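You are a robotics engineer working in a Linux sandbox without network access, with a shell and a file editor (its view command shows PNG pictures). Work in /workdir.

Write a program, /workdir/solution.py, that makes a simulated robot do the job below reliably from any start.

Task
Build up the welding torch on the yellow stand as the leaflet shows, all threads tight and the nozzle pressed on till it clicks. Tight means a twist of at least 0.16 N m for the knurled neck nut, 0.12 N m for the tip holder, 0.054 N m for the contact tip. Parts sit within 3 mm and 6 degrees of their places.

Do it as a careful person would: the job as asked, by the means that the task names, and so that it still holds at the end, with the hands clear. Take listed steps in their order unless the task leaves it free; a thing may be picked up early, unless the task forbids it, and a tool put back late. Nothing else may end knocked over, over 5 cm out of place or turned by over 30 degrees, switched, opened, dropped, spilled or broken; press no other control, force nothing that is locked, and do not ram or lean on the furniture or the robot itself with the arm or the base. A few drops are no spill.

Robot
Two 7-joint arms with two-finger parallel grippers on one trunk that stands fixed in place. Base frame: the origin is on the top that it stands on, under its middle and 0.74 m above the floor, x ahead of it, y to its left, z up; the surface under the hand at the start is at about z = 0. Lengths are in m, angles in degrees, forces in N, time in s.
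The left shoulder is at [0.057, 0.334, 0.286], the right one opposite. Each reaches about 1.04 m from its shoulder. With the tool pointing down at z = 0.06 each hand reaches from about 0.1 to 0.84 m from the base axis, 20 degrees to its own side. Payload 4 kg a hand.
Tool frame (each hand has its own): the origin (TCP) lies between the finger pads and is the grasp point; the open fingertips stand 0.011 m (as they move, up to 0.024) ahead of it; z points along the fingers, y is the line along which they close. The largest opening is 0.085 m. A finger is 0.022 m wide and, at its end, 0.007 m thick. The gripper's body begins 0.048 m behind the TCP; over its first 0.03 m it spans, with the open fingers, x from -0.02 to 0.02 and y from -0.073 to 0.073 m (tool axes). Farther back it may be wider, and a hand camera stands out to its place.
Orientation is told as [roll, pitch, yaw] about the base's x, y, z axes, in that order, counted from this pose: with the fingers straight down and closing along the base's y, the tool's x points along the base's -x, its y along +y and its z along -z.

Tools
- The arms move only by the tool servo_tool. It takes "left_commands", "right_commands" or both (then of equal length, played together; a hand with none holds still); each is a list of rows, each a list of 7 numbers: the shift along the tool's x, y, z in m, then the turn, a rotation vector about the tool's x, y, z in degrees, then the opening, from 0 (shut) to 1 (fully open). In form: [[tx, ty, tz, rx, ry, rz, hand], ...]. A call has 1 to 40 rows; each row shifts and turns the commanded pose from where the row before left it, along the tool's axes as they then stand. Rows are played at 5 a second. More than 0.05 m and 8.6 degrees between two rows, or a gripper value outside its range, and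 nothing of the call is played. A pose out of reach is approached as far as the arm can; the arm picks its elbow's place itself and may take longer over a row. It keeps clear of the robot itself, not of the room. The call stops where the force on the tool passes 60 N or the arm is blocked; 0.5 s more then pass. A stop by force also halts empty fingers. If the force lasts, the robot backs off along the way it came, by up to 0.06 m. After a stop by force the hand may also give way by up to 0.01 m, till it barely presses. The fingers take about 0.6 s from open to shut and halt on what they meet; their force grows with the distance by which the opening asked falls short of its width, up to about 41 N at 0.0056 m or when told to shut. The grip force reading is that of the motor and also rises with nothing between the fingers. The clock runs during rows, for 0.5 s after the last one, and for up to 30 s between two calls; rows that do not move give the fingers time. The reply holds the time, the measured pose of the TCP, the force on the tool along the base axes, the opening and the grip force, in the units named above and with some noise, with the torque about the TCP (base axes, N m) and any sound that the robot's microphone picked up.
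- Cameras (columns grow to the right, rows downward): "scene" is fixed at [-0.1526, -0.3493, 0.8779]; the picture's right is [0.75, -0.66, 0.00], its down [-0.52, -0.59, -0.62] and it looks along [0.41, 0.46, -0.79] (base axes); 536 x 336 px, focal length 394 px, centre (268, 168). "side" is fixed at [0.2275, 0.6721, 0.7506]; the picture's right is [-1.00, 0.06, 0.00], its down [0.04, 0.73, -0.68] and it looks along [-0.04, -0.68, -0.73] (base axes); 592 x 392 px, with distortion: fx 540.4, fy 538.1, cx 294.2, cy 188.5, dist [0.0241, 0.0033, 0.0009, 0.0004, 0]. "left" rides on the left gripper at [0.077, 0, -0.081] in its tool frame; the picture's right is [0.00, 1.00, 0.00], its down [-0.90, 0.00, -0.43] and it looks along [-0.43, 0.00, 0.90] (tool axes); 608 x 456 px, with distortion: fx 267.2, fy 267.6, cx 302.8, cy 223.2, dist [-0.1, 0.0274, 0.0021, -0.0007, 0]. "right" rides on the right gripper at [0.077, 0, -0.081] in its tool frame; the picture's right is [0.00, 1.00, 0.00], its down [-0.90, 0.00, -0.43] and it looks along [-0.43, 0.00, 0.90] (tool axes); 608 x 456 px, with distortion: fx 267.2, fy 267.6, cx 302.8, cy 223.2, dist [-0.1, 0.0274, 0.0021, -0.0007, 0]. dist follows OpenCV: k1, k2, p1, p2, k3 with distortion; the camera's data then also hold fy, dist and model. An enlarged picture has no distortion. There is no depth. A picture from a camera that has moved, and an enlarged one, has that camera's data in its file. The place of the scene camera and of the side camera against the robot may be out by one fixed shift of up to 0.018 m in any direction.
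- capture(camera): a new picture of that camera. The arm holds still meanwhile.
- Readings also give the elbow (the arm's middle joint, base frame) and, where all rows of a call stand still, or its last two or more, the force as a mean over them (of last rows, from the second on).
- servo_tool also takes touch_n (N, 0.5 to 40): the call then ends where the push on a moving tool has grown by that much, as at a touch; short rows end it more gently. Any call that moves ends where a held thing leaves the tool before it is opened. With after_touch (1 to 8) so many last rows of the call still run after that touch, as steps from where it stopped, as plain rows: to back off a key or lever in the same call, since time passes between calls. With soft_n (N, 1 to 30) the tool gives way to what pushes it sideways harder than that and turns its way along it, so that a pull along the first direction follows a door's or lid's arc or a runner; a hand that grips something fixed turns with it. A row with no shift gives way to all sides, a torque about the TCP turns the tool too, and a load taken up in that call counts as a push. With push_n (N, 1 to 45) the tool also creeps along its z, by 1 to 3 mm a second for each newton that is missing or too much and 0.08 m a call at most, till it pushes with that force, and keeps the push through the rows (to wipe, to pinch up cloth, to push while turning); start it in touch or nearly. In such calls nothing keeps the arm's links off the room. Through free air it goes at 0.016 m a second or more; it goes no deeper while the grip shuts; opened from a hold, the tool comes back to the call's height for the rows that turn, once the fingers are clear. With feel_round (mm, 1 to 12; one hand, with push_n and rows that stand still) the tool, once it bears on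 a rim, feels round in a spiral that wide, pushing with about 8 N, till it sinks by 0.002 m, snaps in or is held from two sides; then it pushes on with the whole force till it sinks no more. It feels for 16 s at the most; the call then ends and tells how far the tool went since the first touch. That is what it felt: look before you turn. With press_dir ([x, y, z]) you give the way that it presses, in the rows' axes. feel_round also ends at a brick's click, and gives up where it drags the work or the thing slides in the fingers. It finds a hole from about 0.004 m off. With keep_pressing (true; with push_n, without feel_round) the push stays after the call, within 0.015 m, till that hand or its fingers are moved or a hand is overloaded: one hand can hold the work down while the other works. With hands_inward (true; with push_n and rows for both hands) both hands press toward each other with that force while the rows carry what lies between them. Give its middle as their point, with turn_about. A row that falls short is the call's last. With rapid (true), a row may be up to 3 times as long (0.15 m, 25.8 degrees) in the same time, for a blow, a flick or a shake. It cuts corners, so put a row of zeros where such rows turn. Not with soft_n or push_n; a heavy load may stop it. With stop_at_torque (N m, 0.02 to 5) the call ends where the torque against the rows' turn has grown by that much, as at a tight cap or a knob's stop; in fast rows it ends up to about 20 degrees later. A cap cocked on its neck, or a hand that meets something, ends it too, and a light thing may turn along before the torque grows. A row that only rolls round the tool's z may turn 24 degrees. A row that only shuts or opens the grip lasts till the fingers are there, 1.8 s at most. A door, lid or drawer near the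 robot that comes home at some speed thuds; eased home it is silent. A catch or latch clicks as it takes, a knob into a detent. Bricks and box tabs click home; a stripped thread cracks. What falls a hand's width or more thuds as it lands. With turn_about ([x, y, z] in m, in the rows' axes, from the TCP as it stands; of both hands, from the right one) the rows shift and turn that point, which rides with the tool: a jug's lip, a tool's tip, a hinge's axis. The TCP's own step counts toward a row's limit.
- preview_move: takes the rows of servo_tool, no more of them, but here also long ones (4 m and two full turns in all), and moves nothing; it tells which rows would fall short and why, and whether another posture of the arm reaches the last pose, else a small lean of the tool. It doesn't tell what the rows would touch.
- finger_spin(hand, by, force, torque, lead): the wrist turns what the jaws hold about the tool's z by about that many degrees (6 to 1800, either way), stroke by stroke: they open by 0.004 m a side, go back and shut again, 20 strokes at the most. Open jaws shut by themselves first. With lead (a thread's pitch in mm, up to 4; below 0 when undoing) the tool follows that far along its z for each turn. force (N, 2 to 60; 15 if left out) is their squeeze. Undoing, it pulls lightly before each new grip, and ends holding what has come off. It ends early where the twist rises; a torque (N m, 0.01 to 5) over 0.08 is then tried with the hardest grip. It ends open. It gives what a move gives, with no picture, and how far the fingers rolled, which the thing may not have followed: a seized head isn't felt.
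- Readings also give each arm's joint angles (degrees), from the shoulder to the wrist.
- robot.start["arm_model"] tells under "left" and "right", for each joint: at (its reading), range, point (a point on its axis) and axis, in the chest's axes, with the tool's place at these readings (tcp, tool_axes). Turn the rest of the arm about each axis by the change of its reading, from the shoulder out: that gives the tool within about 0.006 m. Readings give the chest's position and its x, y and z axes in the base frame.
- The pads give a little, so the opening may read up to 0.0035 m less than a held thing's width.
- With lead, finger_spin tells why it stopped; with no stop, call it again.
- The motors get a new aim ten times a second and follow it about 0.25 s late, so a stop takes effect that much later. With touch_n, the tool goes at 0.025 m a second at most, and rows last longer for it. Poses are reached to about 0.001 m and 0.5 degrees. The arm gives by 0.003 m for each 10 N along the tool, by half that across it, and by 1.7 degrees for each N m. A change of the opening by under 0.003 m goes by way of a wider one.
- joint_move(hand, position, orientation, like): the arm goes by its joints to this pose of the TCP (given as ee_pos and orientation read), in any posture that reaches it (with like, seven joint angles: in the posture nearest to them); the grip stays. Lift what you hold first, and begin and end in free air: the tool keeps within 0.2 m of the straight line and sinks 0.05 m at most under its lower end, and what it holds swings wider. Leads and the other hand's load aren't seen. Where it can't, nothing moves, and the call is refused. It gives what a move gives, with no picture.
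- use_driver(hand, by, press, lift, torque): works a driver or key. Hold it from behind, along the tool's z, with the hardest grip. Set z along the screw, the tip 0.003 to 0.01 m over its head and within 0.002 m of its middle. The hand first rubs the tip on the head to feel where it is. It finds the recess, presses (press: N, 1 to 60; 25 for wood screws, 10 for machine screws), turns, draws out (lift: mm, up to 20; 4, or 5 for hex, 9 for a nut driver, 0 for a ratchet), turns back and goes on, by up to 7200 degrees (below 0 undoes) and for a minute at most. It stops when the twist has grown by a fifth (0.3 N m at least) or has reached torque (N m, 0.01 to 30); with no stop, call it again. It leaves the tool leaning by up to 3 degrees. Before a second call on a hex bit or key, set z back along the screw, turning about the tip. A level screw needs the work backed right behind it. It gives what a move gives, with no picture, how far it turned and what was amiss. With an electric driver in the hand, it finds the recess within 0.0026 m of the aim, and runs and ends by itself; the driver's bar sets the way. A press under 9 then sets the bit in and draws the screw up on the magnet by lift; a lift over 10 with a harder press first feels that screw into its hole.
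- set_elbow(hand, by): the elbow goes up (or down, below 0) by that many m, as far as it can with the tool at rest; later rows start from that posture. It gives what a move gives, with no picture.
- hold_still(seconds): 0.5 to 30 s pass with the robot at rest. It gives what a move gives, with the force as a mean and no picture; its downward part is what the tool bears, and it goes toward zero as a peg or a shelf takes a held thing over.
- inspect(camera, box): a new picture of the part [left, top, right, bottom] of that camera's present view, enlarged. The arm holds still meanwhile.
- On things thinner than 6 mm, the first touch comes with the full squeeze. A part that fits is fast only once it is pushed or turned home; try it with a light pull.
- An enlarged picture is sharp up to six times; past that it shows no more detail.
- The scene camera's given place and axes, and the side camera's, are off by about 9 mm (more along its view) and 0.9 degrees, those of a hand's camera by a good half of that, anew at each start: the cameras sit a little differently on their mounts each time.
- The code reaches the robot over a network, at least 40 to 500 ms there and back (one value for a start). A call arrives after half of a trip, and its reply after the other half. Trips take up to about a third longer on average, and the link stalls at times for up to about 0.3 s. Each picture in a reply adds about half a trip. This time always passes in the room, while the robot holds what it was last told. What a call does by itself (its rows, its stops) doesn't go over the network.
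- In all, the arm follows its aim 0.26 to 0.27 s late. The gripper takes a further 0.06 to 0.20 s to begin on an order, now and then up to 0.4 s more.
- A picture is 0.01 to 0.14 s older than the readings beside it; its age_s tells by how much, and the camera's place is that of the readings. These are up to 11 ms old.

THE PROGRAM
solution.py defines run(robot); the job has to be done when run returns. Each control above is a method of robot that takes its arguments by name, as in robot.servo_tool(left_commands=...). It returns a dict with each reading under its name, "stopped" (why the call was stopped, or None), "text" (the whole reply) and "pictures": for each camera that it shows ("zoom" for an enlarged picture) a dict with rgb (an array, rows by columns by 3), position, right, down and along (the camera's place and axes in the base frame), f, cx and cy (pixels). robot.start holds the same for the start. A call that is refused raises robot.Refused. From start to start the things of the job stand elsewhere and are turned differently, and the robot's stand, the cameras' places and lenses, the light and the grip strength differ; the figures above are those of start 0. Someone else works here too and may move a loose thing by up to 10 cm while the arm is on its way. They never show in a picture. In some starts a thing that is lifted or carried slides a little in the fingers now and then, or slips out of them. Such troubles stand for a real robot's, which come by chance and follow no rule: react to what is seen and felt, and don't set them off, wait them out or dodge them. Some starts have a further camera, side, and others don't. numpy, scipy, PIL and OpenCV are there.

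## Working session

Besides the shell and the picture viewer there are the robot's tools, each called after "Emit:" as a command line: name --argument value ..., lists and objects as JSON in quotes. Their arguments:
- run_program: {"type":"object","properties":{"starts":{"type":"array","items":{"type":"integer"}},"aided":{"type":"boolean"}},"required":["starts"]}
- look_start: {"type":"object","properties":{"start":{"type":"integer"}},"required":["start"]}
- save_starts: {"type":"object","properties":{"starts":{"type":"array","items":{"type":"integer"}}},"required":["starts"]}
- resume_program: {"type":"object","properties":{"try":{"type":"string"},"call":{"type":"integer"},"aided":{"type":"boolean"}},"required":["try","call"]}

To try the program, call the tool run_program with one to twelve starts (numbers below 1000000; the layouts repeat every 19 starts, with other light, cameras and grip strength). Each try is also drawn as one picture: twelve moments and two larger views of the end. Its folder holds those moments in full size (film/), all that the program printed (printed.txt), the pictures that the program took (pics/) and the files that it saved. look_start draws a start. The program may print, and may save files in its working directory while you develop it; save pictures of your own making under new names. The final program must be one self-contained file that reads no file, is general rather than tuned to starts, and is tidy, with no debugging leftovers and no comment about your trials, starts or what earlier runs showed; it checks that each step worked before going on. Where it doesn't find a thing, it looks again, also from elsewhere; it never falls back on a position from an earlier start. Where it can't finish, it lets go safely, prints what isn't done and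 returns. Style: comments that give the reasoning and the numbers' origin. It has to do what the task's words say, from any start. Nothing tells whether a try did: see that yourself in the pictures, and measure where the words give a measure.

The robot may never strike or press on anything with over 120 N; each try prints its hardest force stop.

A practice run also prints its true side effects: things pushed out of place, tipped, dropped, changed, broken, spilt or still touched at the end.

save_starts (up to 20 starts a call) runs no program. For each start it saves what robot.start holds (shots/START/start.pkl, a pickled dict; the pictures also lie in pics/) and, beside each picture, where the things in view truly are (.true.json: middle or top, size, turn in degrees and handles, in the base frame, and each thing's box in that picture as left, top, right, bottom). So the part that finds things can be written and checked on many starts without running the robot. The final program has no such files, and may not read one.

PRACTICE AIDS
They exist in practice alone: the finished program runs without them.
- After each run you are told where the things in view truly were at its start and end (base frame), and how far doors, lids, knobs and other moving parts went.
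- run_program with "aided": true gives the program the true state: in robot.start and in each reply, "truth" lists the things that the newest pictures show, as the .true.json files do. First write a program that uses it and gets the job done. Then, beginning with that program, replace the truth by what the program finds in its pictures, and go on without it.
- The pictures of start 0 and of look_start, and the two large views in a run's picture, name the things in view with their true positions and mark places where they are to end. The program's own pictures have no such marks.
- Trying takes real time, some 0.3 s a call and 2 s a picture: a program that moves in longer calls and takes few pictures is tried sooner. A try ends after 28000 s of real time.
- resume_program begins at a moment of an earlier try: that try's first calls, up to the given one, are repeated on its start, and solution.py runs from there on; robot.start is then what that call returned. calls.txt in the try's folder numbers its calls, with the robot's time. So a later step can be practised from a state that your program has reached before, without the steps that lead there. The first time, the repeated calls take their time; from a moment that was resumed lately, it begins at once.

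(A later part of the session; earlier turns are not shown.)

View /workdir/dev/m.png

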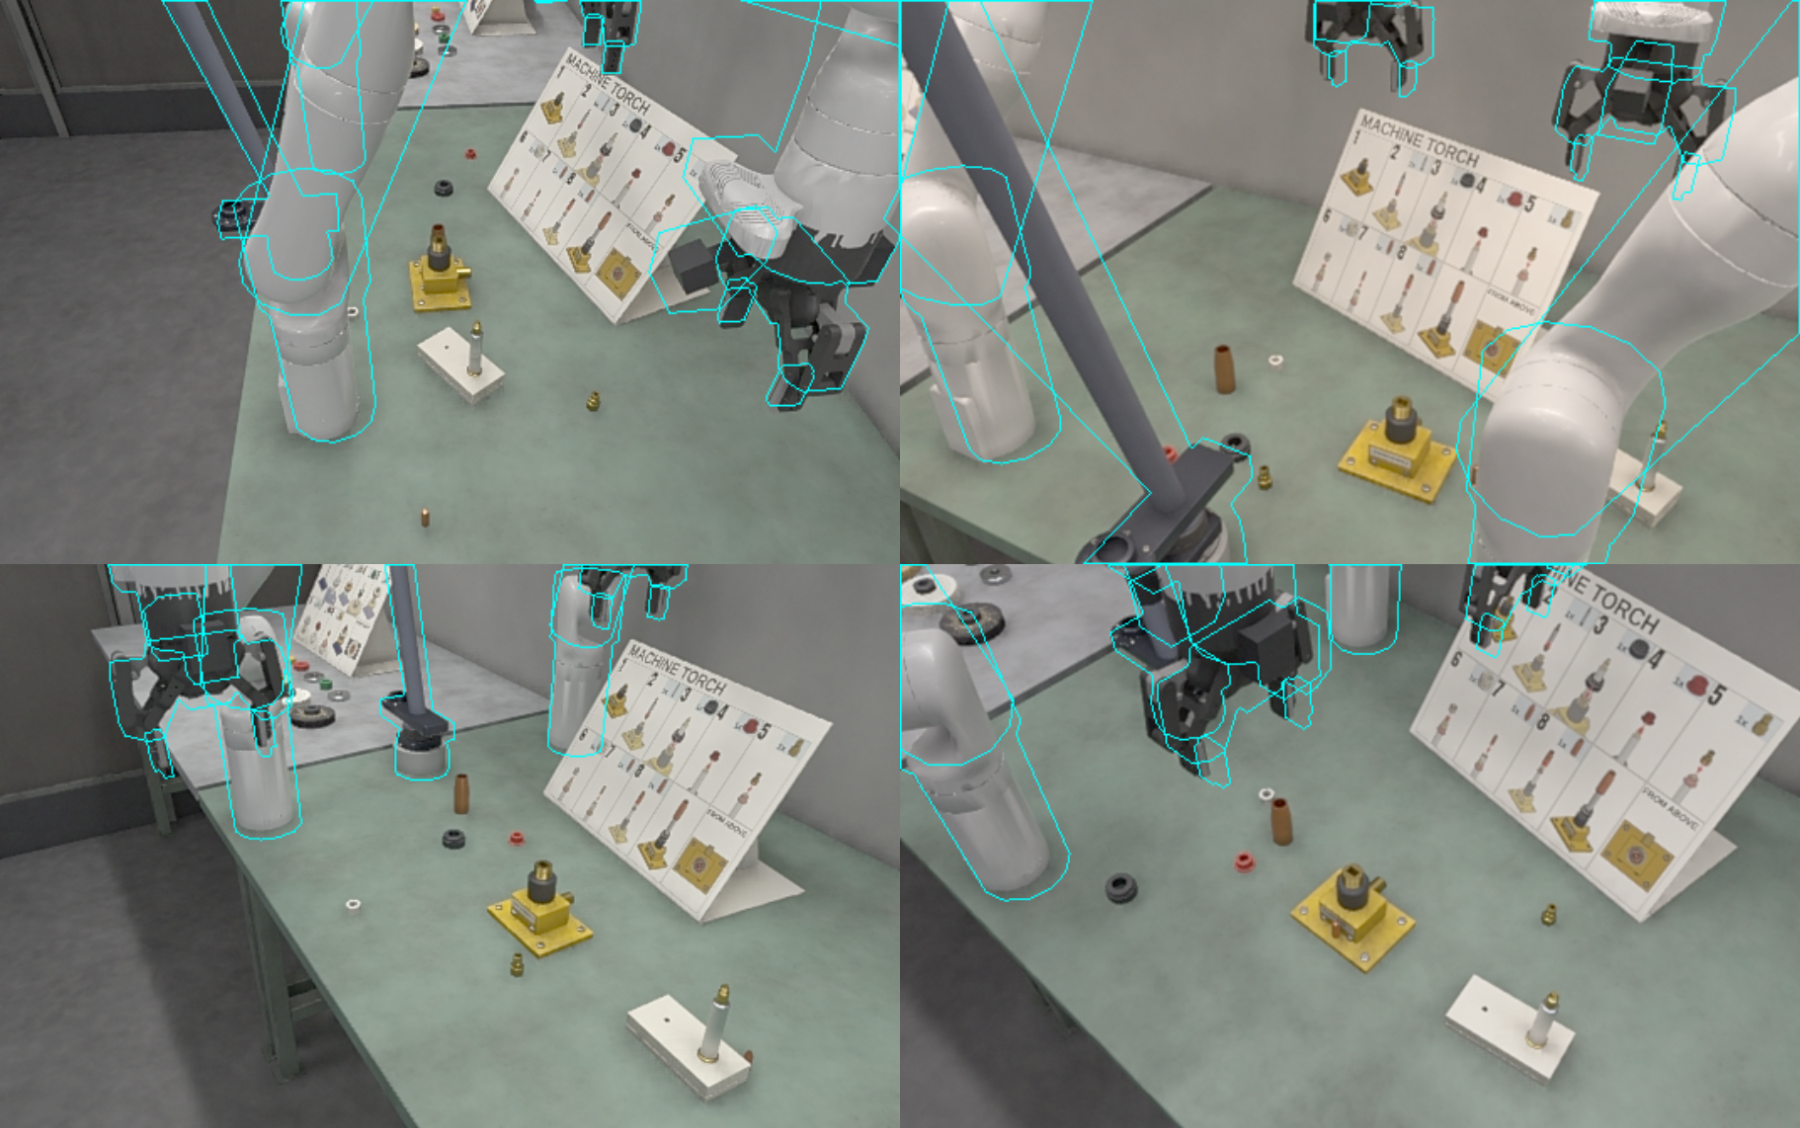

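```bash
cd /workdir/dev; ls; ls src; cat mk.sh; cat src/00_head.py src/10_geom.py
```

```text
k0.py
lib0.py
m.png
m2.png
m_scene.png
m_side.png
meas.py
meas2.py
meas3.py
mk.sh
mont.py
old
sol.py
src
stand2.pkl
stand2b.pkl
t1.py
t10.py
t11.py
t12.py
t13.py
t2.py
t3.py
t4.py
t5.py
t6.py
t7.py
t8.py
t9.py
tr.py
u.py
v1.py
zs.py
00_head.py
10_geom.py
20_things.py
30_view.py
40_body.py
#!/bin/bash
cat /workdir/dev/src/*.py > /workdir/dev/sol.py
"""Builds up the welding torch on the yellow stand.

The leaflet's order is: neck, knurled nut, insulator, tip holder, gas diffuser, contact tip,
nozzle. Every thing is found by its colour and measured by laying the edges of its model on
enlarged pictures; the hand cameras are first calibrated on the stand. Arm, grip and path are
chosen with a model of the robot and of all that stands round it. Each part is measured again
in the fingers, set on by touch, screwed or pressed home, and checked in a picture.

Lengths are in m, and in mm where they describe a shape; angles are in degrees.
"""

import heapq
import itertools
from dataclasses import dataclass
from functools import cache, cached_property

import cv2
import numpy as np
from numpy.linalg import norm
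from scipy.spatial import ConvexHull
from scipy.spatial.transform import Rotation


class Trouble(Exception):
    """Something did not go as it should; the message says what."""




# ---------------------------------------------------------------- geometry

MM = 0.001
UP = np.array([0.0, 0.0, 1.0])
FINGERS_DOWN = np.diag([-1.0, 1.0, -1.0])   # tool axes at orientation [0, 0, 0]


def unit(v):
    return v / np.maximum(norm(v, axis=-1, keepdims=True), 1e-12)


def turn(axis, degrees):
    """Rotation matrix about "x", "y", "z" or a vector."""
    if isinstance(axis, str):
        axis = np.eye(3)["xyz".index(axis)]
    return rotation(unit(axis) * np.radians(degrees))


def rotation(rotvec):
    return cv2.Rodrigues(np.asarray(rotvec, float))[0]


def rotvec(matrix):
    return Rotation.from_matrix(matrix).as_rotvec()


def angle(a, b):
    return np.degrees(np.arccos(np.clip(unit(a) @ unit(b), -1, 1)))


def swing(a, b):
    """The least rotation that takes direction a to direction b."""
    return turn(np.cross(a, b), angle(a, b))


def heading(v):
    return np.degrees(np.arctan2(v[1], v[0]))


def wrap(degrees, period=360):
    return (degrees + period / 2) % period - period / 2


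class Pose:
    """A place p and axes R; called on points, it takes them to the outer frame."""

    def __init__(self, p=(0, 0, 0), R=np.eye(3)):
        self.p, self.R = np.array(p, float), np.array(R, float)

    def __call__(self, points):
        return np.asarray(points) @ self.R.T + self.p

    def __matmul__(self, other):
        return Pose(self(other.p), self.R @ other.R)

    @property
    def axis(self):
        return self.R[:, 2]

    def inv(self):
        return Pose(-self.p @ self.R, self.R.T)

    def moved(self, shift):
        return Pose(self.p + shift, self.R)

    def turned(self, axis, degrees):
        """Turned about an axis of its own."""
        return Pose(self.p, self.R @ turn(axis, degrees))

    def nudged(self, step):
        """Shifted by step[:3] (mm) and turned by step[3:] (degrees), in its own axes."""
        return self @ Pose(step[:3] * MM, rotation(np.radians(step[3:])))

    def toward(self, other, share):
        """That share of the straight way to the other pose."""
        way = self.inv() @ other
        return self @ Pose(way.p * share, rotation(rotvec(way.R) * share))


def ring(radius, z, sides=36):
    a = np.arange(sides) * 2 * np.pi / sides
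    return np.c_[radius * np.sin(a), radius * np.cos(a), np.full(sides, z)]


def lathe(*profile, sides=36):
    """Corners of a turned body, from (radius, height) pairs."""
    return np.vstack([ring(r, z, sides) for r, z in profile])


def oblong(half_x, half_y, z):
    return np.array([[half_x, half_y, z], [-half_x, half_y, z],
                     [-half_x, -half_y, z], [half_x, -half_y, z]], float)


def slab(half_x, half_y, bottom, top, bevel=0):
    return np.vstack([oblong(half_x, half_y, bottom), oblong(half_x, half_y, top - bevel),
                      oblong(half_x - bevel, half_y - bevel, top)])


def prism(half_x, *outline):
    """Corners of a body with this (y, z) outline, drawn out along x."""
    return np.array([(x, y, z) for y, z in outline for x in (-half_x, half_x)], float)


def lattice(span, step, first=(1, 0, 0), second=(0, 1, 0)):
    """Offsets that cover a disc in the plane of two directions."""
    n = int(span / step)
    a, b = np.mgrid[-n:n + 1, -n:n + 1].reshape(2, -1) * step
    near = np.hypot(a, b) <= span
    return np.outer(a[near], first) + np.outer(b[near], second)


class Shape:
    """A union of convex bodies (corners in mm), and the rims of holes in their flat ends.

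    One description serves for outlines, for edge fitting and for clearances.
    """

    def __init__(self, bodies, rims=(), spacing=1.0):
        self.bodies = [np.asarray(b, float) * MM for b in bodies]
        self.corners = np.vstack(self.bodies)
        self.low, self.high = self.corners.min(axis=0), self.corners.max(axis=0)
        self.box = np.array(list(itertools.product(*zip(self.low, self.high))))
        self.middle = (self.low + self.high) / 2
        self.radius = norm(self.corners - self.middle, axis=1).max()
        self.planes, edges = [], []
        for body in self.bodies:
            hull = ConvexHull(body)
            self.planes.append(np.unique(hull.equations.round(7), axis=0))
            normals = hull.equations[:, :3]
            for face, neighbours in enumerate(hull.neighbors):
                for corner, other in enumerate(neighbours):
                    if other > face and normals[face] @ normals[other] < 0.9999:
                        a, b = body[np.delete(hull.simplices[face], corner)]
                        edges.append((a, b - a, normals[face], normals[other]))
        for rim in rims:
            rim = rim * MM
            face = UP if rim[0, 2] > 0 else -UP
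            edges += [(a, b - a, face, face) for a, b in zip(rim, np.roll(rim, 1, axis=0))]
        # Points along the edges, each with its edge's direction and the two faces' normals.
        counts = [max(1, round(norm(edge[1]) / (spacing * MM))) for edge in edges]
        starts, spans, self.first, self.second = np.repeat(edges, counts, axis=0).swapaxes(0, 1)
        shares = np.concatenate([(np.arange(n) + 0.5) / n for n in counts])
        self.points, self.tangents = starts + spans * shares[:, None], unit(spans)
        bend = np.sum(self.first * self.second, axis=1)
        self.sharp = (bend < np.cos(np.radians(31))) | (bend > 0.9999)   # creases and rims
        # A thinned set of them is enough to feel for clearance.
        cells = np.unique(np.round(self.points / (4 * MM)), axis=0, return_index=True)[1]
        self.probes = np.vstack([self.corners, self.points[cells]])

    def hides(self, points, eye):
        """Which of the points the shape hides from the eye (all in its own frame)."""
        hidden = np.zeros(len(points), bool)
        rays = eye - points
        for planes in self.planes:
            # 0.05 mm of slack keeps a body from hiding its own surface.
            height = points @ planes[:, :3].T + planes[:, 3] + 0.05 * MM
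            rate = rays @ planes[:, :3].T + 1e-15
            cut = -height / rate
            enter = np.where(rate < 0, cut, 0).max(axis=1)
            leave = np.where(rate > 0, cut, 1).min(axis=1)
            hidden |= np.maximum(enter, 0) < np.minimum(leave, 1)
        return hidden

    def edges(self, eye):
        """Points and tangents of the outline and the creases that show from the eye."""
        rays = eye - self.points
        first = np.sum(rays * self.first, axis=1) > 0
        second = np.sum(rays * self.second, axis=1) > 0
        chosen = np.flatnonzero((first != second) | (self.sharp & first))
        chosen = chosen[~self.hides(self.points[chosen], eye)]
        return self.points[chosen], self.tangents[chosen]

    def distance(self, points):
        """Distance of points from the shape; never too large, and negative inside."""
        return np.min([(points @ p[:, :3].T + p[:, 3]).max(axis=-1) for p in self.planes], axis=0)


class Solid:
    """A shape at a place."""

    def __init__(self, shape, pose=Pose()):
        self.shape, self.pose, self.back = shape, pose, pose.inv()
        box = pose(shape.box)
        self.low, self.high = box.min(axis=0), box.max(axis=0)

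    def distance(self, points):
        return self.shape.distance(self.back(points))

    def gap(self, other, enough):
        """The gap between two solids, where it is less than enough."""
        if max((self.low - other.high).max(), (other.low - self.high).max()) > enough:
            return enough
        for a, b in ((self, other), (other, self)):
            points = (b.back @ a.pose)(a.shape.probes)
            near = np.all((points > b.shape.low - enough) & (points < b.shape.high + enough), axis=1)
            if near.any():
                enough = min(enough, b.shape.distance(points[near]).min())
        return enough
```

```bash
cd /workdir/dev; cat src/20_things.py src/40_body.py
```

```text
# ---------------------------------------------------------------- the things on the bench
# Their sizes were measured by fitting these models to enlarged pictures.

def colour(brightness=(0, 9), greenness=(-9, 9), warmth=(-9, 9)):
    """Bounds on log brightness, log(green^2 / (red blue)) and log(red / blue)."""
    return np.array([brightness, greenness, warmth], float).T


GREEN = colour((3.6, 5.4), (0.14, 0.42), (-0.3, 0.4))
YELLOW = colour((3.9, 9), (0.55, 9), (0.9, 9))
BRASS = colour((3.3, 9), (0.38, 9), (0.55, 9))
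COPPER = colour((3.2, 9), (-0.35, 0.45), (0.6, 9))
RED = colour((3.2, 9), (-9, -0.4), (0.45, 9))
WHITE = colour((4.9, 9), (-0.12, 0.13), (-0.2, 0.45))
BLACK = colour((0, 4.3), (-0.2, 0.13), (-0.3, 0.3))


def standing(period=1, step=1):
    """Upright poses, at the turns that look different."""
    return [Pose().turned("z", yaw) for yaw in range(0, period, step)]


def tipped(shape, tilt, period=360):
    """Poses that rest on the ground at this tilt, with the middle over the origin."""
    R = turn("y", tilt)
    rest = Pose([-(R @ shape.middle)[0], 0, -(shape.corners @ R[2]).min()], R)
    return [yaw @ rest for yaw in standing(period, 10)]


@dataclass(eq=False)
class Thing:
    name: str
    shape: Shape
    colour: np.ndarray
    rests: list                 # the poses in which it is most likely to stand
    grain: float                # the step of the search for it
    pose: Pose = None           # where it is, if that is known

    @property
    def solid(self):
        return Solid(self.shape, self.pose)

    @property
    def middle(self):
        return self.pose(self.shape.middle)


@dataclass(eq=False, kw_only=True)
class Part(Thing):
    """A part of the torch. Its heights on the torch are those of its foot over the bench."""

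    tilts: tuple                # the other tilts at which it can come to rest
    band: tuple                 # the stretch of its length that the pads may hold
    width: float                # its thickness there
    rim: float                  # the height at which it meets the first narrow fit
    rest: float                 # the height at which it stays on by itself
    seat: float                 # the height at which it is home
    pitch: float = 0.0          # of its thread
    torque: float = 0.0         # what the task calls tight
    keyed: bool = False         # it fits at two turns only
    snaps: bool = False
    grain: float = 1.2 * MM

    @cached_property
    def falls(self):
        return [pose for tilt in self.tilts
                for pose in tipped(self.shape, tilt, 1 if tilt == 180 else 360)]


def make_stand():
    """Plate, block, black body, threaded socket, side pipe and bolts."""
    def level(body, x, z):
        return body[:, [0, 2, 1]] + (x, 0, z)

    bodies = [slab(60, 45, 0, 9.6), slab(30, 26, 9.6, 45.3),
              lathe((19, 45.3), (19, 77.5), (15.5, 80.6)),
              lathe((11.7, 80.6), (11.7, 96.2), (11.3, 97)),
              level(lathe((8.6, 26), (8.6, 51.5)), 0, 27)]
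    bodies += [lathe((5.8, 9.6), (5.8, 13.5), sides=6) + at for at in oblong(48, 33, 0)]
    bodies += [level(lathe((4.6, -26), (4.6, -29.5), sides=6), x, 17) for x in (-21, 21)]
    return Thing("stand", Shape(bodies, [oblong(6.6, 4.6, 97)], 2), YELLOW, standing(360, 6), 4 * MM)


def make_block():
    """The nylon block in which the neck waits."""
    return Thing("nylon block", Shape([slab(60, 30, 0, 24)], spacing=2), WHITE,
                 standing(180, 6), 4 * MM)


def make_leaflet():
    """A sloping board on a strut; its y axis points away from the reader."""
    wedge = prism(210, (-96, 0), (40, 265), (96, 0))
    return Thing("leaflet", Shape([wedge], spacing=8), WHITE, standing(360, 5), 12 * MM)


def make_parts():
    """The parts, in the leaflet's order."""
    neck = Shape([slab(6, 4, 0, 14), lathe((11, 14), (11, 18)), lathe((8.5, 18), (8.5, 89)),
                  lathe((5.5, 89), (5.5, 102)), lathe((3.9, 102), (3.9, 109), (3, 110))])
    nut = Shape([lathe((18.7, 0), (18.7, 14)), lathe((16.6, 14), (16.6, 18.3), (15.8, 19))],
                [ring(9.7, 19), ring(12.3, 0)])
    insulator = Shape([lathe((13.5, 0), (13.5, 2.5)), lathe((10.5, 2.5), (10.5, 13.2), (9.8, 14))],
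                      [ring(6.5, 14), ring(6.5, 0)])
    holder = Shape([lathe((9.2, 0), (9.2, 11.7), sides=6), lathe((6, 11.7), (6, 27.3), (5.3, 28))],
                   [ring(3.4, 28), ring(4.4, 0)])
    diffuser = Shape([lathe((9.5, 0), (9.5, 13.3), (8.9, 14))], [ring(6.9, 14), ring(6.9, 0)])
    tip = Shape([lathe((2.9, 0), (2.9, 6)), lathe((5, 6), (5, 25), (3.5, 31.4), (2.8, 32))])
    nozzle = Shape([lathe((13.3, 0), (13.3, 45), (10.2, 67))], [ring(8.1, 67), ring(10.8, 0)])
    return [
        Part("torch neck", neck, BRASS, [], tilts=(92,), band=(0.022, 0.087), width=0.017,
             rim=0.097, rest=0.083, seat=0.083, keyed=True, grain=2 * MM),
        Part("knurled neck nut", nut, BLACK, standing(), tilts=(90, 180), band=(0.002, 0.014),
             width=0.037, rim=0.158, rest=0.0925, seat=0.088, pitch=0.0015, torque=0.16),
        Part("insulator", insulator, RED, standing(), tilts=(106, 180), band=(0.004, 0.013),
             width=0.021, rim=0.193, rest=0.172, seat=0.172),
        Part("tip holder", holder, BRASS, standing(60, 15), tilts=(90, 180), band=(0.002, 0.012),
             width=0.017, rim=0.193, rest=0.191, seat=0.186, pitch=0.00125, torque=0.12),
        Part("gas diffuser", diffuser, WHITE, standing(), tilts=(90,), band=(0.002, 0.013),
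             width=0.019, rim=0.214, rest=0.198, seat=0.198),
        Part("contact tip", tip, COPPER, standing(), tilts=(90,), band=(0.008, 0.025),
             width=0.010, rim=0.214, rest=0.212, seat=0.208, pitch=0.001, torque=0.054),
        Part("gas nozzle", nozzle, COPPER, standing(), tilts=(90, 180), band=(0.004, 0.045),
             width=0.026, rim=0.212, rest=0.181, seat=0.175, snaps=True),
    ]


# ---------------------------------------------------------------- the robot's body
# Links are those of robot.start["arm_model"]; outlines were measured in pictures of the robot.

UPPER_ARM, FOREARM, HAND = 0.4208, 0.3143, 0.3096
SHOULDERS = {"left": np.array([0.06, 0.33, 0.2858]), "right": np.array([0.06, -0.33, 0.2858])}

# A posture has the elbow straight up, which leaves six angles: azimuth, shoulder, elbow,
# forearm roll, wrist and hand roll. These bounds keep clear of the joints' ends and of the
# stretched elbow and wrist, where the robot would swing its elbow aside.
LOWEST = np.array([-140, -45, 22, -140, 14, -155])
HIGHEST = np.array([140, 110, 140, 140, 111, 155])

UPPER_ARM_SHAPE = Shape([lathe((62, -50), (62, 470), sides=12)], spacing=25)
FOREARM_SHAPE = Shape([lathe((58, -45), (50, 355), sides=12)], spacing=25)
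WRIST_SHAPE = Shape([lathe((39, -105), (39, -240), sides=12), lathe((39, -240), (52, -345), sides=12),
                     slab(12, 18, -126, -84) + (-44, 0, 0),      # cable box
                     slab(24, 46, -174, -143) + (56, 0, 0)],     # the arm's own sensor head
                    spacing=10)
CAMERA_SHAPE = Shape([np.vstack([slab(19, 22, -112, -73) + (81, 0, 0), slab(2, 15, -135, -110) + (38, 0, 0)])],
                     spacing=10)
ARM_BASE_SHAPE = Shape([lathe((56, 0), (56, 240), sides=12), lathe((66, 225), (66, 340), sides=12)], spacing=15)
POLE = Solid(Shape([lathe((52, 0), (52, 40), (40, 85), sides=12), slab(92, 30, 80, 112) + (-22, 0, 0),
                    np.vstack([ring(24, 110, 12), ring(30, 1100, 12) + (-260, 0, 0)])], spacing=15))


def fingertips(opening):
    """How far the fingertips stand ahead of the TCP; they swing on links of 57 mm."""
    return np.sqrt(0.0571 ** 2 - (opening / 2 - 0.0049) ** 2) - 0.0325


@cache
def gripper(opening_mm):
    """The shapes of the fingers and of their links with the palm, in the tool frame."""
    y, z = opening_mm / 2, fingertips(opening_mm * MM) / MM
    fingers = [prism(11, (y, z), (y + 7, z), (y + 7, z - 38), (y, z - 38)),
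               prism(7.5, (y + 7, z - 6), (y + 13.5, z - 7), (y + 13.5, z - 38), (y + 7, z - 38))]
    links = [prism(14, (y + 2, z - 38), (y + 15, z - 38), (y + 32, z - 47), (73, -80), (70, -92), (8, -90)),
             prism(20, (y + 2, z - 60), (y + 15, z - 60), (21, -87), (8, -87))]
    palm = prism(14, (-18, -49), (18, -49), (44, -87), (38, -105), (-38, -105), (-44, -87))
    fingers, links = ([body * (1, side, 1) for body in bodies for side in (1, -1)]
                      for bodies in (fingers, links))
    return Shape(fingers, spacing=3), Shape(links + [palm], spacing=6)


def forward(shoulder, posture):
    """The elbow's place and the tool's pose in a posture."""
    upper = Pose(shoulder).turned("z", posture[0]).turned("y", posture[1])
    fore = Pose(upper(UP * UPPER_ARM), upper.R).turned("y", posture[2])
    hand = Pose(fore(UP * FOREARM), fore.R).turned("z", posture[3]).turned("y", posture[4])
    return fore.p, Pose(hand(UP * HAND), hand.R).turned("z", posture[5] + 180)


def inverse(shoulder, tool):
    """The posture that puts the tool there (bounds aside), or None if it is too far."""
    wrist = tool(-UP * HAND) - shoulder
    bend = (wrist @ wrist - UPPER_ARM ** 2 - FOREARM ** 2) / (2 * UPPER_ARM * FOREARM)
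    if abs(bend) >= 1:
        return None
    elbow = np.arccos(bend)
    raised = np.arctan2(FOREARM * np.sin(elbow), UPPER_ARM + FOREARM * bend)
    arm = [heading(wrist), angle(UP, wrist) - np.degrees(raised), np.degrees(elbow)]
    R = (turn("z", arm[0]) @ turn("y", arm[1] + arm[2])).T @ tool.R
    return np.array(arm + [heading(R[:, 2]), angle(UP, R[:, 2]), heading(R[2] * (1, -1, 0))])


def link(shape, start, end):
    return Solid(shape, Pose(start, swing(UP, end - start)))


def limbs(shoulder, elbow, tool, opening):
    """The solids of an arm: fingers, links, wrist, camera, forearm and upper arm."""
    shapes = (*gripper(round(opening / MM)), WRIST_SHAPE, CAMERA_SHAPE)
    return [Solid(shape, tool) for shape in shapes] + [
        link(FOREARM_SHAPE, elbow, tool(-UP * HAND)), link(UPPER_ARM_SHAPE, shoulder, elbow)]
```

```bash
cd /workdir/dev; cat src/30_view.py
```

```text
# ---------------------------------------------------------------- pictures

CLEAR_EDGE = 0.05   # relative change a pixel; the bench's mottling and the grain stay near 0.01
DIRECTIONS = 8      # edge directions that the coarse search tells apart


class Camera:
    """A camera; mount is its true pose in the axes that the robot tells for it."""

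    def __init__(self, robot, name):
        self.robot, self.name, self.mount = robot, name, Pose()
        self.first = View(robot.start["pictures"][name], self)

    def told(self):
        """Its present pose, as the robot tells it."""
        return self.first.told

    def window(self, point, span):
        """The box that shows span to all sides of the point, or None if that is out of view."""
        pose, size = self.told() @ self.mount, self.first.size
        centre = self.first.pixels(point, pose)
        if not self.first.inside(centre, 8):
            return None
        # An enlargement is sharp up to six times.
        share = 2 * span * self.first.focal[1] / ((point - pose.p) @ pose.axis) / size[1]
        half = size / 2 * np.clip(share, 1 / 6, 1)
        centre = np.clip(centre, half, size - half)
        return [round(v) for v in (*(centre - half), *(centre + half))]

    def capture(self):
        return View(self.robot.capture(camera=self.name)["pictures"][self.name], self)

    def zoom(self, box):
        return View(self.robot.inspect(camera=self.name, box=box)["pictures"]["zoom"], self)


class View:
    """A picture, its camera, and the solids (screens) that may hide things in it."""

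    def __init__(self, picture, camera):
        self.rgb, self.camera, self.screens = picture["rgb"], camera, []
        self.size = np.array(self.rgb.shape[1::-1])
        axes = np.column_stack([picture["right"], picture["down"], picture["along"]])
        self.told = Pose(picture["position"], Rotation.from_matrix(axes).as_matrix())
        self.focal = np.array([picture["f"], picture.get("fy", picture["f"])], float)
        self.centre = np.array([picture["cx"], picture["cy"]]) - 0.5   # from corners to indices
        self.dist = np.array(picture.get("dist", np.zeros(5)), float)
        smooth = cv2.GaussianBlur(np.float32(self.rgb), (0, 0), 0.8)
        red, green, blue = cv2.split(np.log(smooth + 8))   # 8 keeps the grain in the dark small
        self.colours = cv2.merge([(red + green) / 2, 2 * green - red - blue, red - blue])
        # For edges a change of hue counts three times, since shade and gleam have little of it.
        grey = smooth.mean(axis=2)
        self.vivid = 3 * smooth - 2 * grey[..., None]
        self.level = np.sqrt(3) * (cv2.blur(grey, (15, 15)) + 20)

    @property
    def pose(self):
        return self.told @ self.camera.mount

    def pixels(self, points, pose=None):
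        """Where points of the base frame show; those out of the lens's field land far off."""
        local = (pose or self.pose).inv()(points)
        xy = local[..., :2] / np.maximum(local[..., 2:], 1e-3)
        if self.dist.any():
            k1, k2, p1, p2, k3 = self.dist
            x, y = np.moveaxis(np.clip(xy, -2, 2), -1, 0)
            r2 = np.minimum(x * x + y * y, 3)
            skew = np.stack([2 * p1 * x * y + p2 * (r2 + 2 * x * x),
                             2 * p2 * x * y + p1 * (r2 + 2 * y * y)], axis=-1)
            xy = xy * (1 + k1 * r2 + k2 * r2 ** 2 + k3 * r2 ** 3)[..., None] + skew
        return xy * self.focal + self.centre

    def on_level(self, pixels, z):
        """Where the rays of these pixels meet the level z."""
        xy = (np.reshape(pixels, (-1, 1, 2)) - self.centre) / self.focal
        xy = cv2.undistortPoints(xy, np.eye(3), self.dist)[:, 0]
        rays = np.c_[xy, np.ones(len(xy))] @ self.pose.R.T
        return self.pose.p + rays * (z - self.pose.p[2]) / np.minimum(rays[:, 2:], -1e-3)

    def inside(self, pixels, border):
        return np.all((pixels >= border) & (pixels < self.size - 1 - border), axis=-1)

    def shows(self, points):
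        """Which of the points are in the picture and behind no screen."""
        shown = self.inside(self.pixels(points), 4)
        for screen in self.screens:
            shown &= ~screen.shape.hides(screen.back(points), screen.back(self.pose.p))
        return shown

    def scale(self, point):
        """Pixels to the metre at this point."""
        return self.focal[0] / max((point - self.pose.p) @ self.pose.axis, 0.01)

    def coloured(self, bounds):
        return cv2.inRange(self.colours, *bounds) > 0

    def outline(self, solids):
        """The mask of the pixels that the solids cover."""
        mask = np.zeros(self.rgb.shape[:2], np.uint8)
        for solid in solids:
            for body in solid.shape.bodies:
                corners = solid.pose(body)
                corners = corners[(corners - self.pose.p) @ self.pose.axis > 0.01]
                if len(corners):
                    corners = np.int32(np.clip(self.pixels(corners), -5000, 5000) * 8)
                    cv2.fillConvexPoly(mask, cv2.convexHull(corners), 1, shift=3)
        return mask > 0

    def patches(self, thing):
        """Places where a patch of the thing's colour shows, the best in size first."""
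        hidden = cv2.dilate(np.uint8(self.outline(self.screens)), np.ones((5, 5))) > 0
        mask = np.uint8(self.coloured(thing.colour) & ~hidden)
        count, _, stats, centres = cv2.connectedComponentsWithStats(mask)
        if count < 2:
            return []
        spots = self.on_level(centres[1:], thing.shape.middle[2])
        areas = stats[1:, cv2.CC_STAT_AREA] / np.array([self.scale(s) for s in spots]) ** 2
        # Seen whole, a thing covers about the square of its radius; much of it may be hidden.
        excess = np.log(areas / thing.shape.radius ** 2)
        return [spots[i] for i in np.argsort(np.abs(excess)) if -3.5 < excess[i] < 1.8]

    def edge_maps(self, shrink):
        """For each direction, how clearly such an edge runs near each pixel of a smaller copy."""
        vivid, level = (cv2.resize(image, None, fx=shrink, fy=shrink, interpolation=cv2.INTER_AREA)
                        for image in (self.vivid, self.level))
        dx, dy = (cv2.Sobel(vivid, -1, *order) / (8 * level[..., None]) for order in ((1, 0), (0, 1)))
        whole = np.sum(dx * dx + dy * dy, axis=2) + 1e-9
        maps = []
        for a in np.arange(DIRECTIONS) * np.pi / DIRECTIONS:
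            across = np.sum((dx * np.cos(a) + dy * np.sin(a)) ** 2, axis=2)
            clear = np.tanh(np.sqrt(across) / CLEAR_EDGE) ** 2 * (across / whole) ** 3
            maps.append(np.float32(clear))
        return maps


def sample(image, pixels):
    u, v = np.moveaxis(np.float32(pixels), -1, 0)
    return cv2.remap(image, u, v, cv2.INTER_LINEAR, borderMode=cv2.BORDER_REPLICATE)


class Edges:
    """The edges that a shape should show in a view, and the search for them in the picture."""

    def __init__(self, view, shape, pose, screened=True):
        points, tangents = shape.edges(pose.inv()(view.pose.p))
        keep = view.shows(pose(points)) if screened else np.ones(len(points), bool)
        self.view, self.points, self.share = view, points[keep], keep.mean()
        self.at = view.pixels(pose(self.points))
        along = unit(view.pixels(pose(self.points + tangents[keep] * 0.1 * MM)) - self.at)
        self.normals = along[:, ::-1] * [1, -1]

    def match(self, reach):
        """Finds for each point the likeliest true edge within reach (pixels), and its merit."""
        offsets = np.arange(-reach - 0.5, reach + 0.75, 0.5)
        step = self.normals[:, None]
        at = self.at[:, None] + offsets[:, None] * step
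        change = sample(self.view.vivid, at + step) - sample(self.view.vivid, at - step)
        strength = norm(change, axis=-1) / (2 * sample(self.view.level, at))
        before, here, after = strength[:, :-2], strength[:, 1:-1], strength[:, 2:]
        offsets = offsets[1:-1]
        merit = np.tanh(2 * here / CLEAR_EDGE) ** 2 * ((here >= before) & (here > after))
        best = np.arange(len(at)), (merit * np.exp(-(offsets / reach) ** 2)).argmax(axis=1)
        bulge = np.maximum(2 * here[best] - before[best] - after[best], 1e-6)
        peak = offsets[best[1]] + np.clip(0.25 * (after[best] - before[best]) / bulge, -0.25, 0.25)
        self.found, self.merit = self.at + peak[:, None] * self.normals, merit[best]
        self.reach = reach

    def misses(self, pose, mount):
        """How far (pixels) each point lies from its true edge, with shape and camera so placed."""
        at = self.view.pixels(pose(self.points), self.view.told @ mount)
        return np.sum((at - self.found) * self.normals, axis=1)


def sweep(view, thing, poses, offsets):
    """Tries each pose at each offset; gives the poses at their best offsets, best first."""
    centre = offsets.mean(axis=0)
    shrink = min(1, 1 / (thing.grain * view.scale(poses[0](thing.shape.middle) + centre)))
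    maps = view.edge_maps(shrink)
    ranked = []
    for pose in poses:
        edges = Edges(view, thing.shape, pose.moved(centre), screened=False)
        some = slice(None, None, max(1, len(edges.points) // 80))
        ways = np.round(np.arctan2(*edges.normals[some].T[::-1]) / np.pi * DIRECTIONS) % DIRECTIONS
        at = view.pixels(pose(edges.points[some])[:, None] + offsets)
        inside, at = view.inside(at, 0), (at + 0.5) * shrink - 0.5
        score = sum((sample(maps[int(way)], at[ways == way]) * inside[ways == way]).sum(axis=0)
                    for way in np.unique(ways)) / len(ways)
        ranked.append((score.max(), pose.moved(offsets[score.argmax()])))
    return [pose for _, pose in sorted(ranked, key=lambda entry: -entry[0])]


# How far a fit may be expected to shift (mm) and turn a thing along and about x, y and z.
ON_THE_GROUND = (10, 10, 0, 0, 0, 20)
MOUNT_PLAY = (4, 4, 4, 0.6, 0.6, 0.6)   # as the robot's description gives it


@dataclass
class Fit:
    pose: Pose
    support: float = 0.0    # the share of the edges in view that the pictures bear out
    share: float = 0.0      # the share of the edges that are in view


def fit(views, thing, pose, play=ON_THE_GROUND, axes=np.eye(3), cameras=(), reach=2):
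    """Lays the thing's edges on those of the pictures, searching within reach grains at first.

    The thing moves about its middle, along the given axes; the cameras move on their mounts.
    """
    frame = Pose(pose(thing.shape.middle), axes)
    inner = frame.inv() @ pose
    mounts = {camera: camera.mount for camera in cameras}
    plays = np.array([play] + [MOUNT_PLAY] * len(cameras), float)
    state = np.zeros(plays.size)

    def placed(state):
        steps = state.reshape(-1, 6) * plays
        for camera, step in zip(cameras, steps[1:]):
            camera.mount = mounts[camera].nudged(step)
        return frame.nudged(steps[0]) @ inner

    def misses(state):
        pose = placed(state)
        return np.concatenate([e.misses(pose, e.view.camera.mount) / e.reach for e in seen])

    for width in np.geomspace(reach * thing.grain, 0.25 * MM, 6):
        seen = [e for e in (Edges(view, thing.shape, pose) for view in views) if len(e.points)]
        if not seen:
            return Fit(pose)
        for edges in seen:
            edges.match(max(1.5, width * edges.view.scale(frame.p)))
        merit = np.concatenate([edges.merit for edges in seen])
        miss = misses(state)
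        slopes = np.column_stack([(misses(state + 1e-4 * d) - miss) / 1e-4 for d in np.eye(len(state))])
        for _ in range(4):
            # Least squares in which a point counts the less, the farther it lies off.
            weighted = slopes.T * (4 * merit / (1 + (3 * miss) ** 2))
            step = np.linalg.solve(weighted @ slopes + np.eye(len(state)), weighted @ miss + state)
            state, miss = state - step, miss - slopes @ step
        pose = placed(state)
    return Fit(pose, np.mean(merit * np.exp(-miss ** 2)), np.mean([edges.share for edges in seen]))
```

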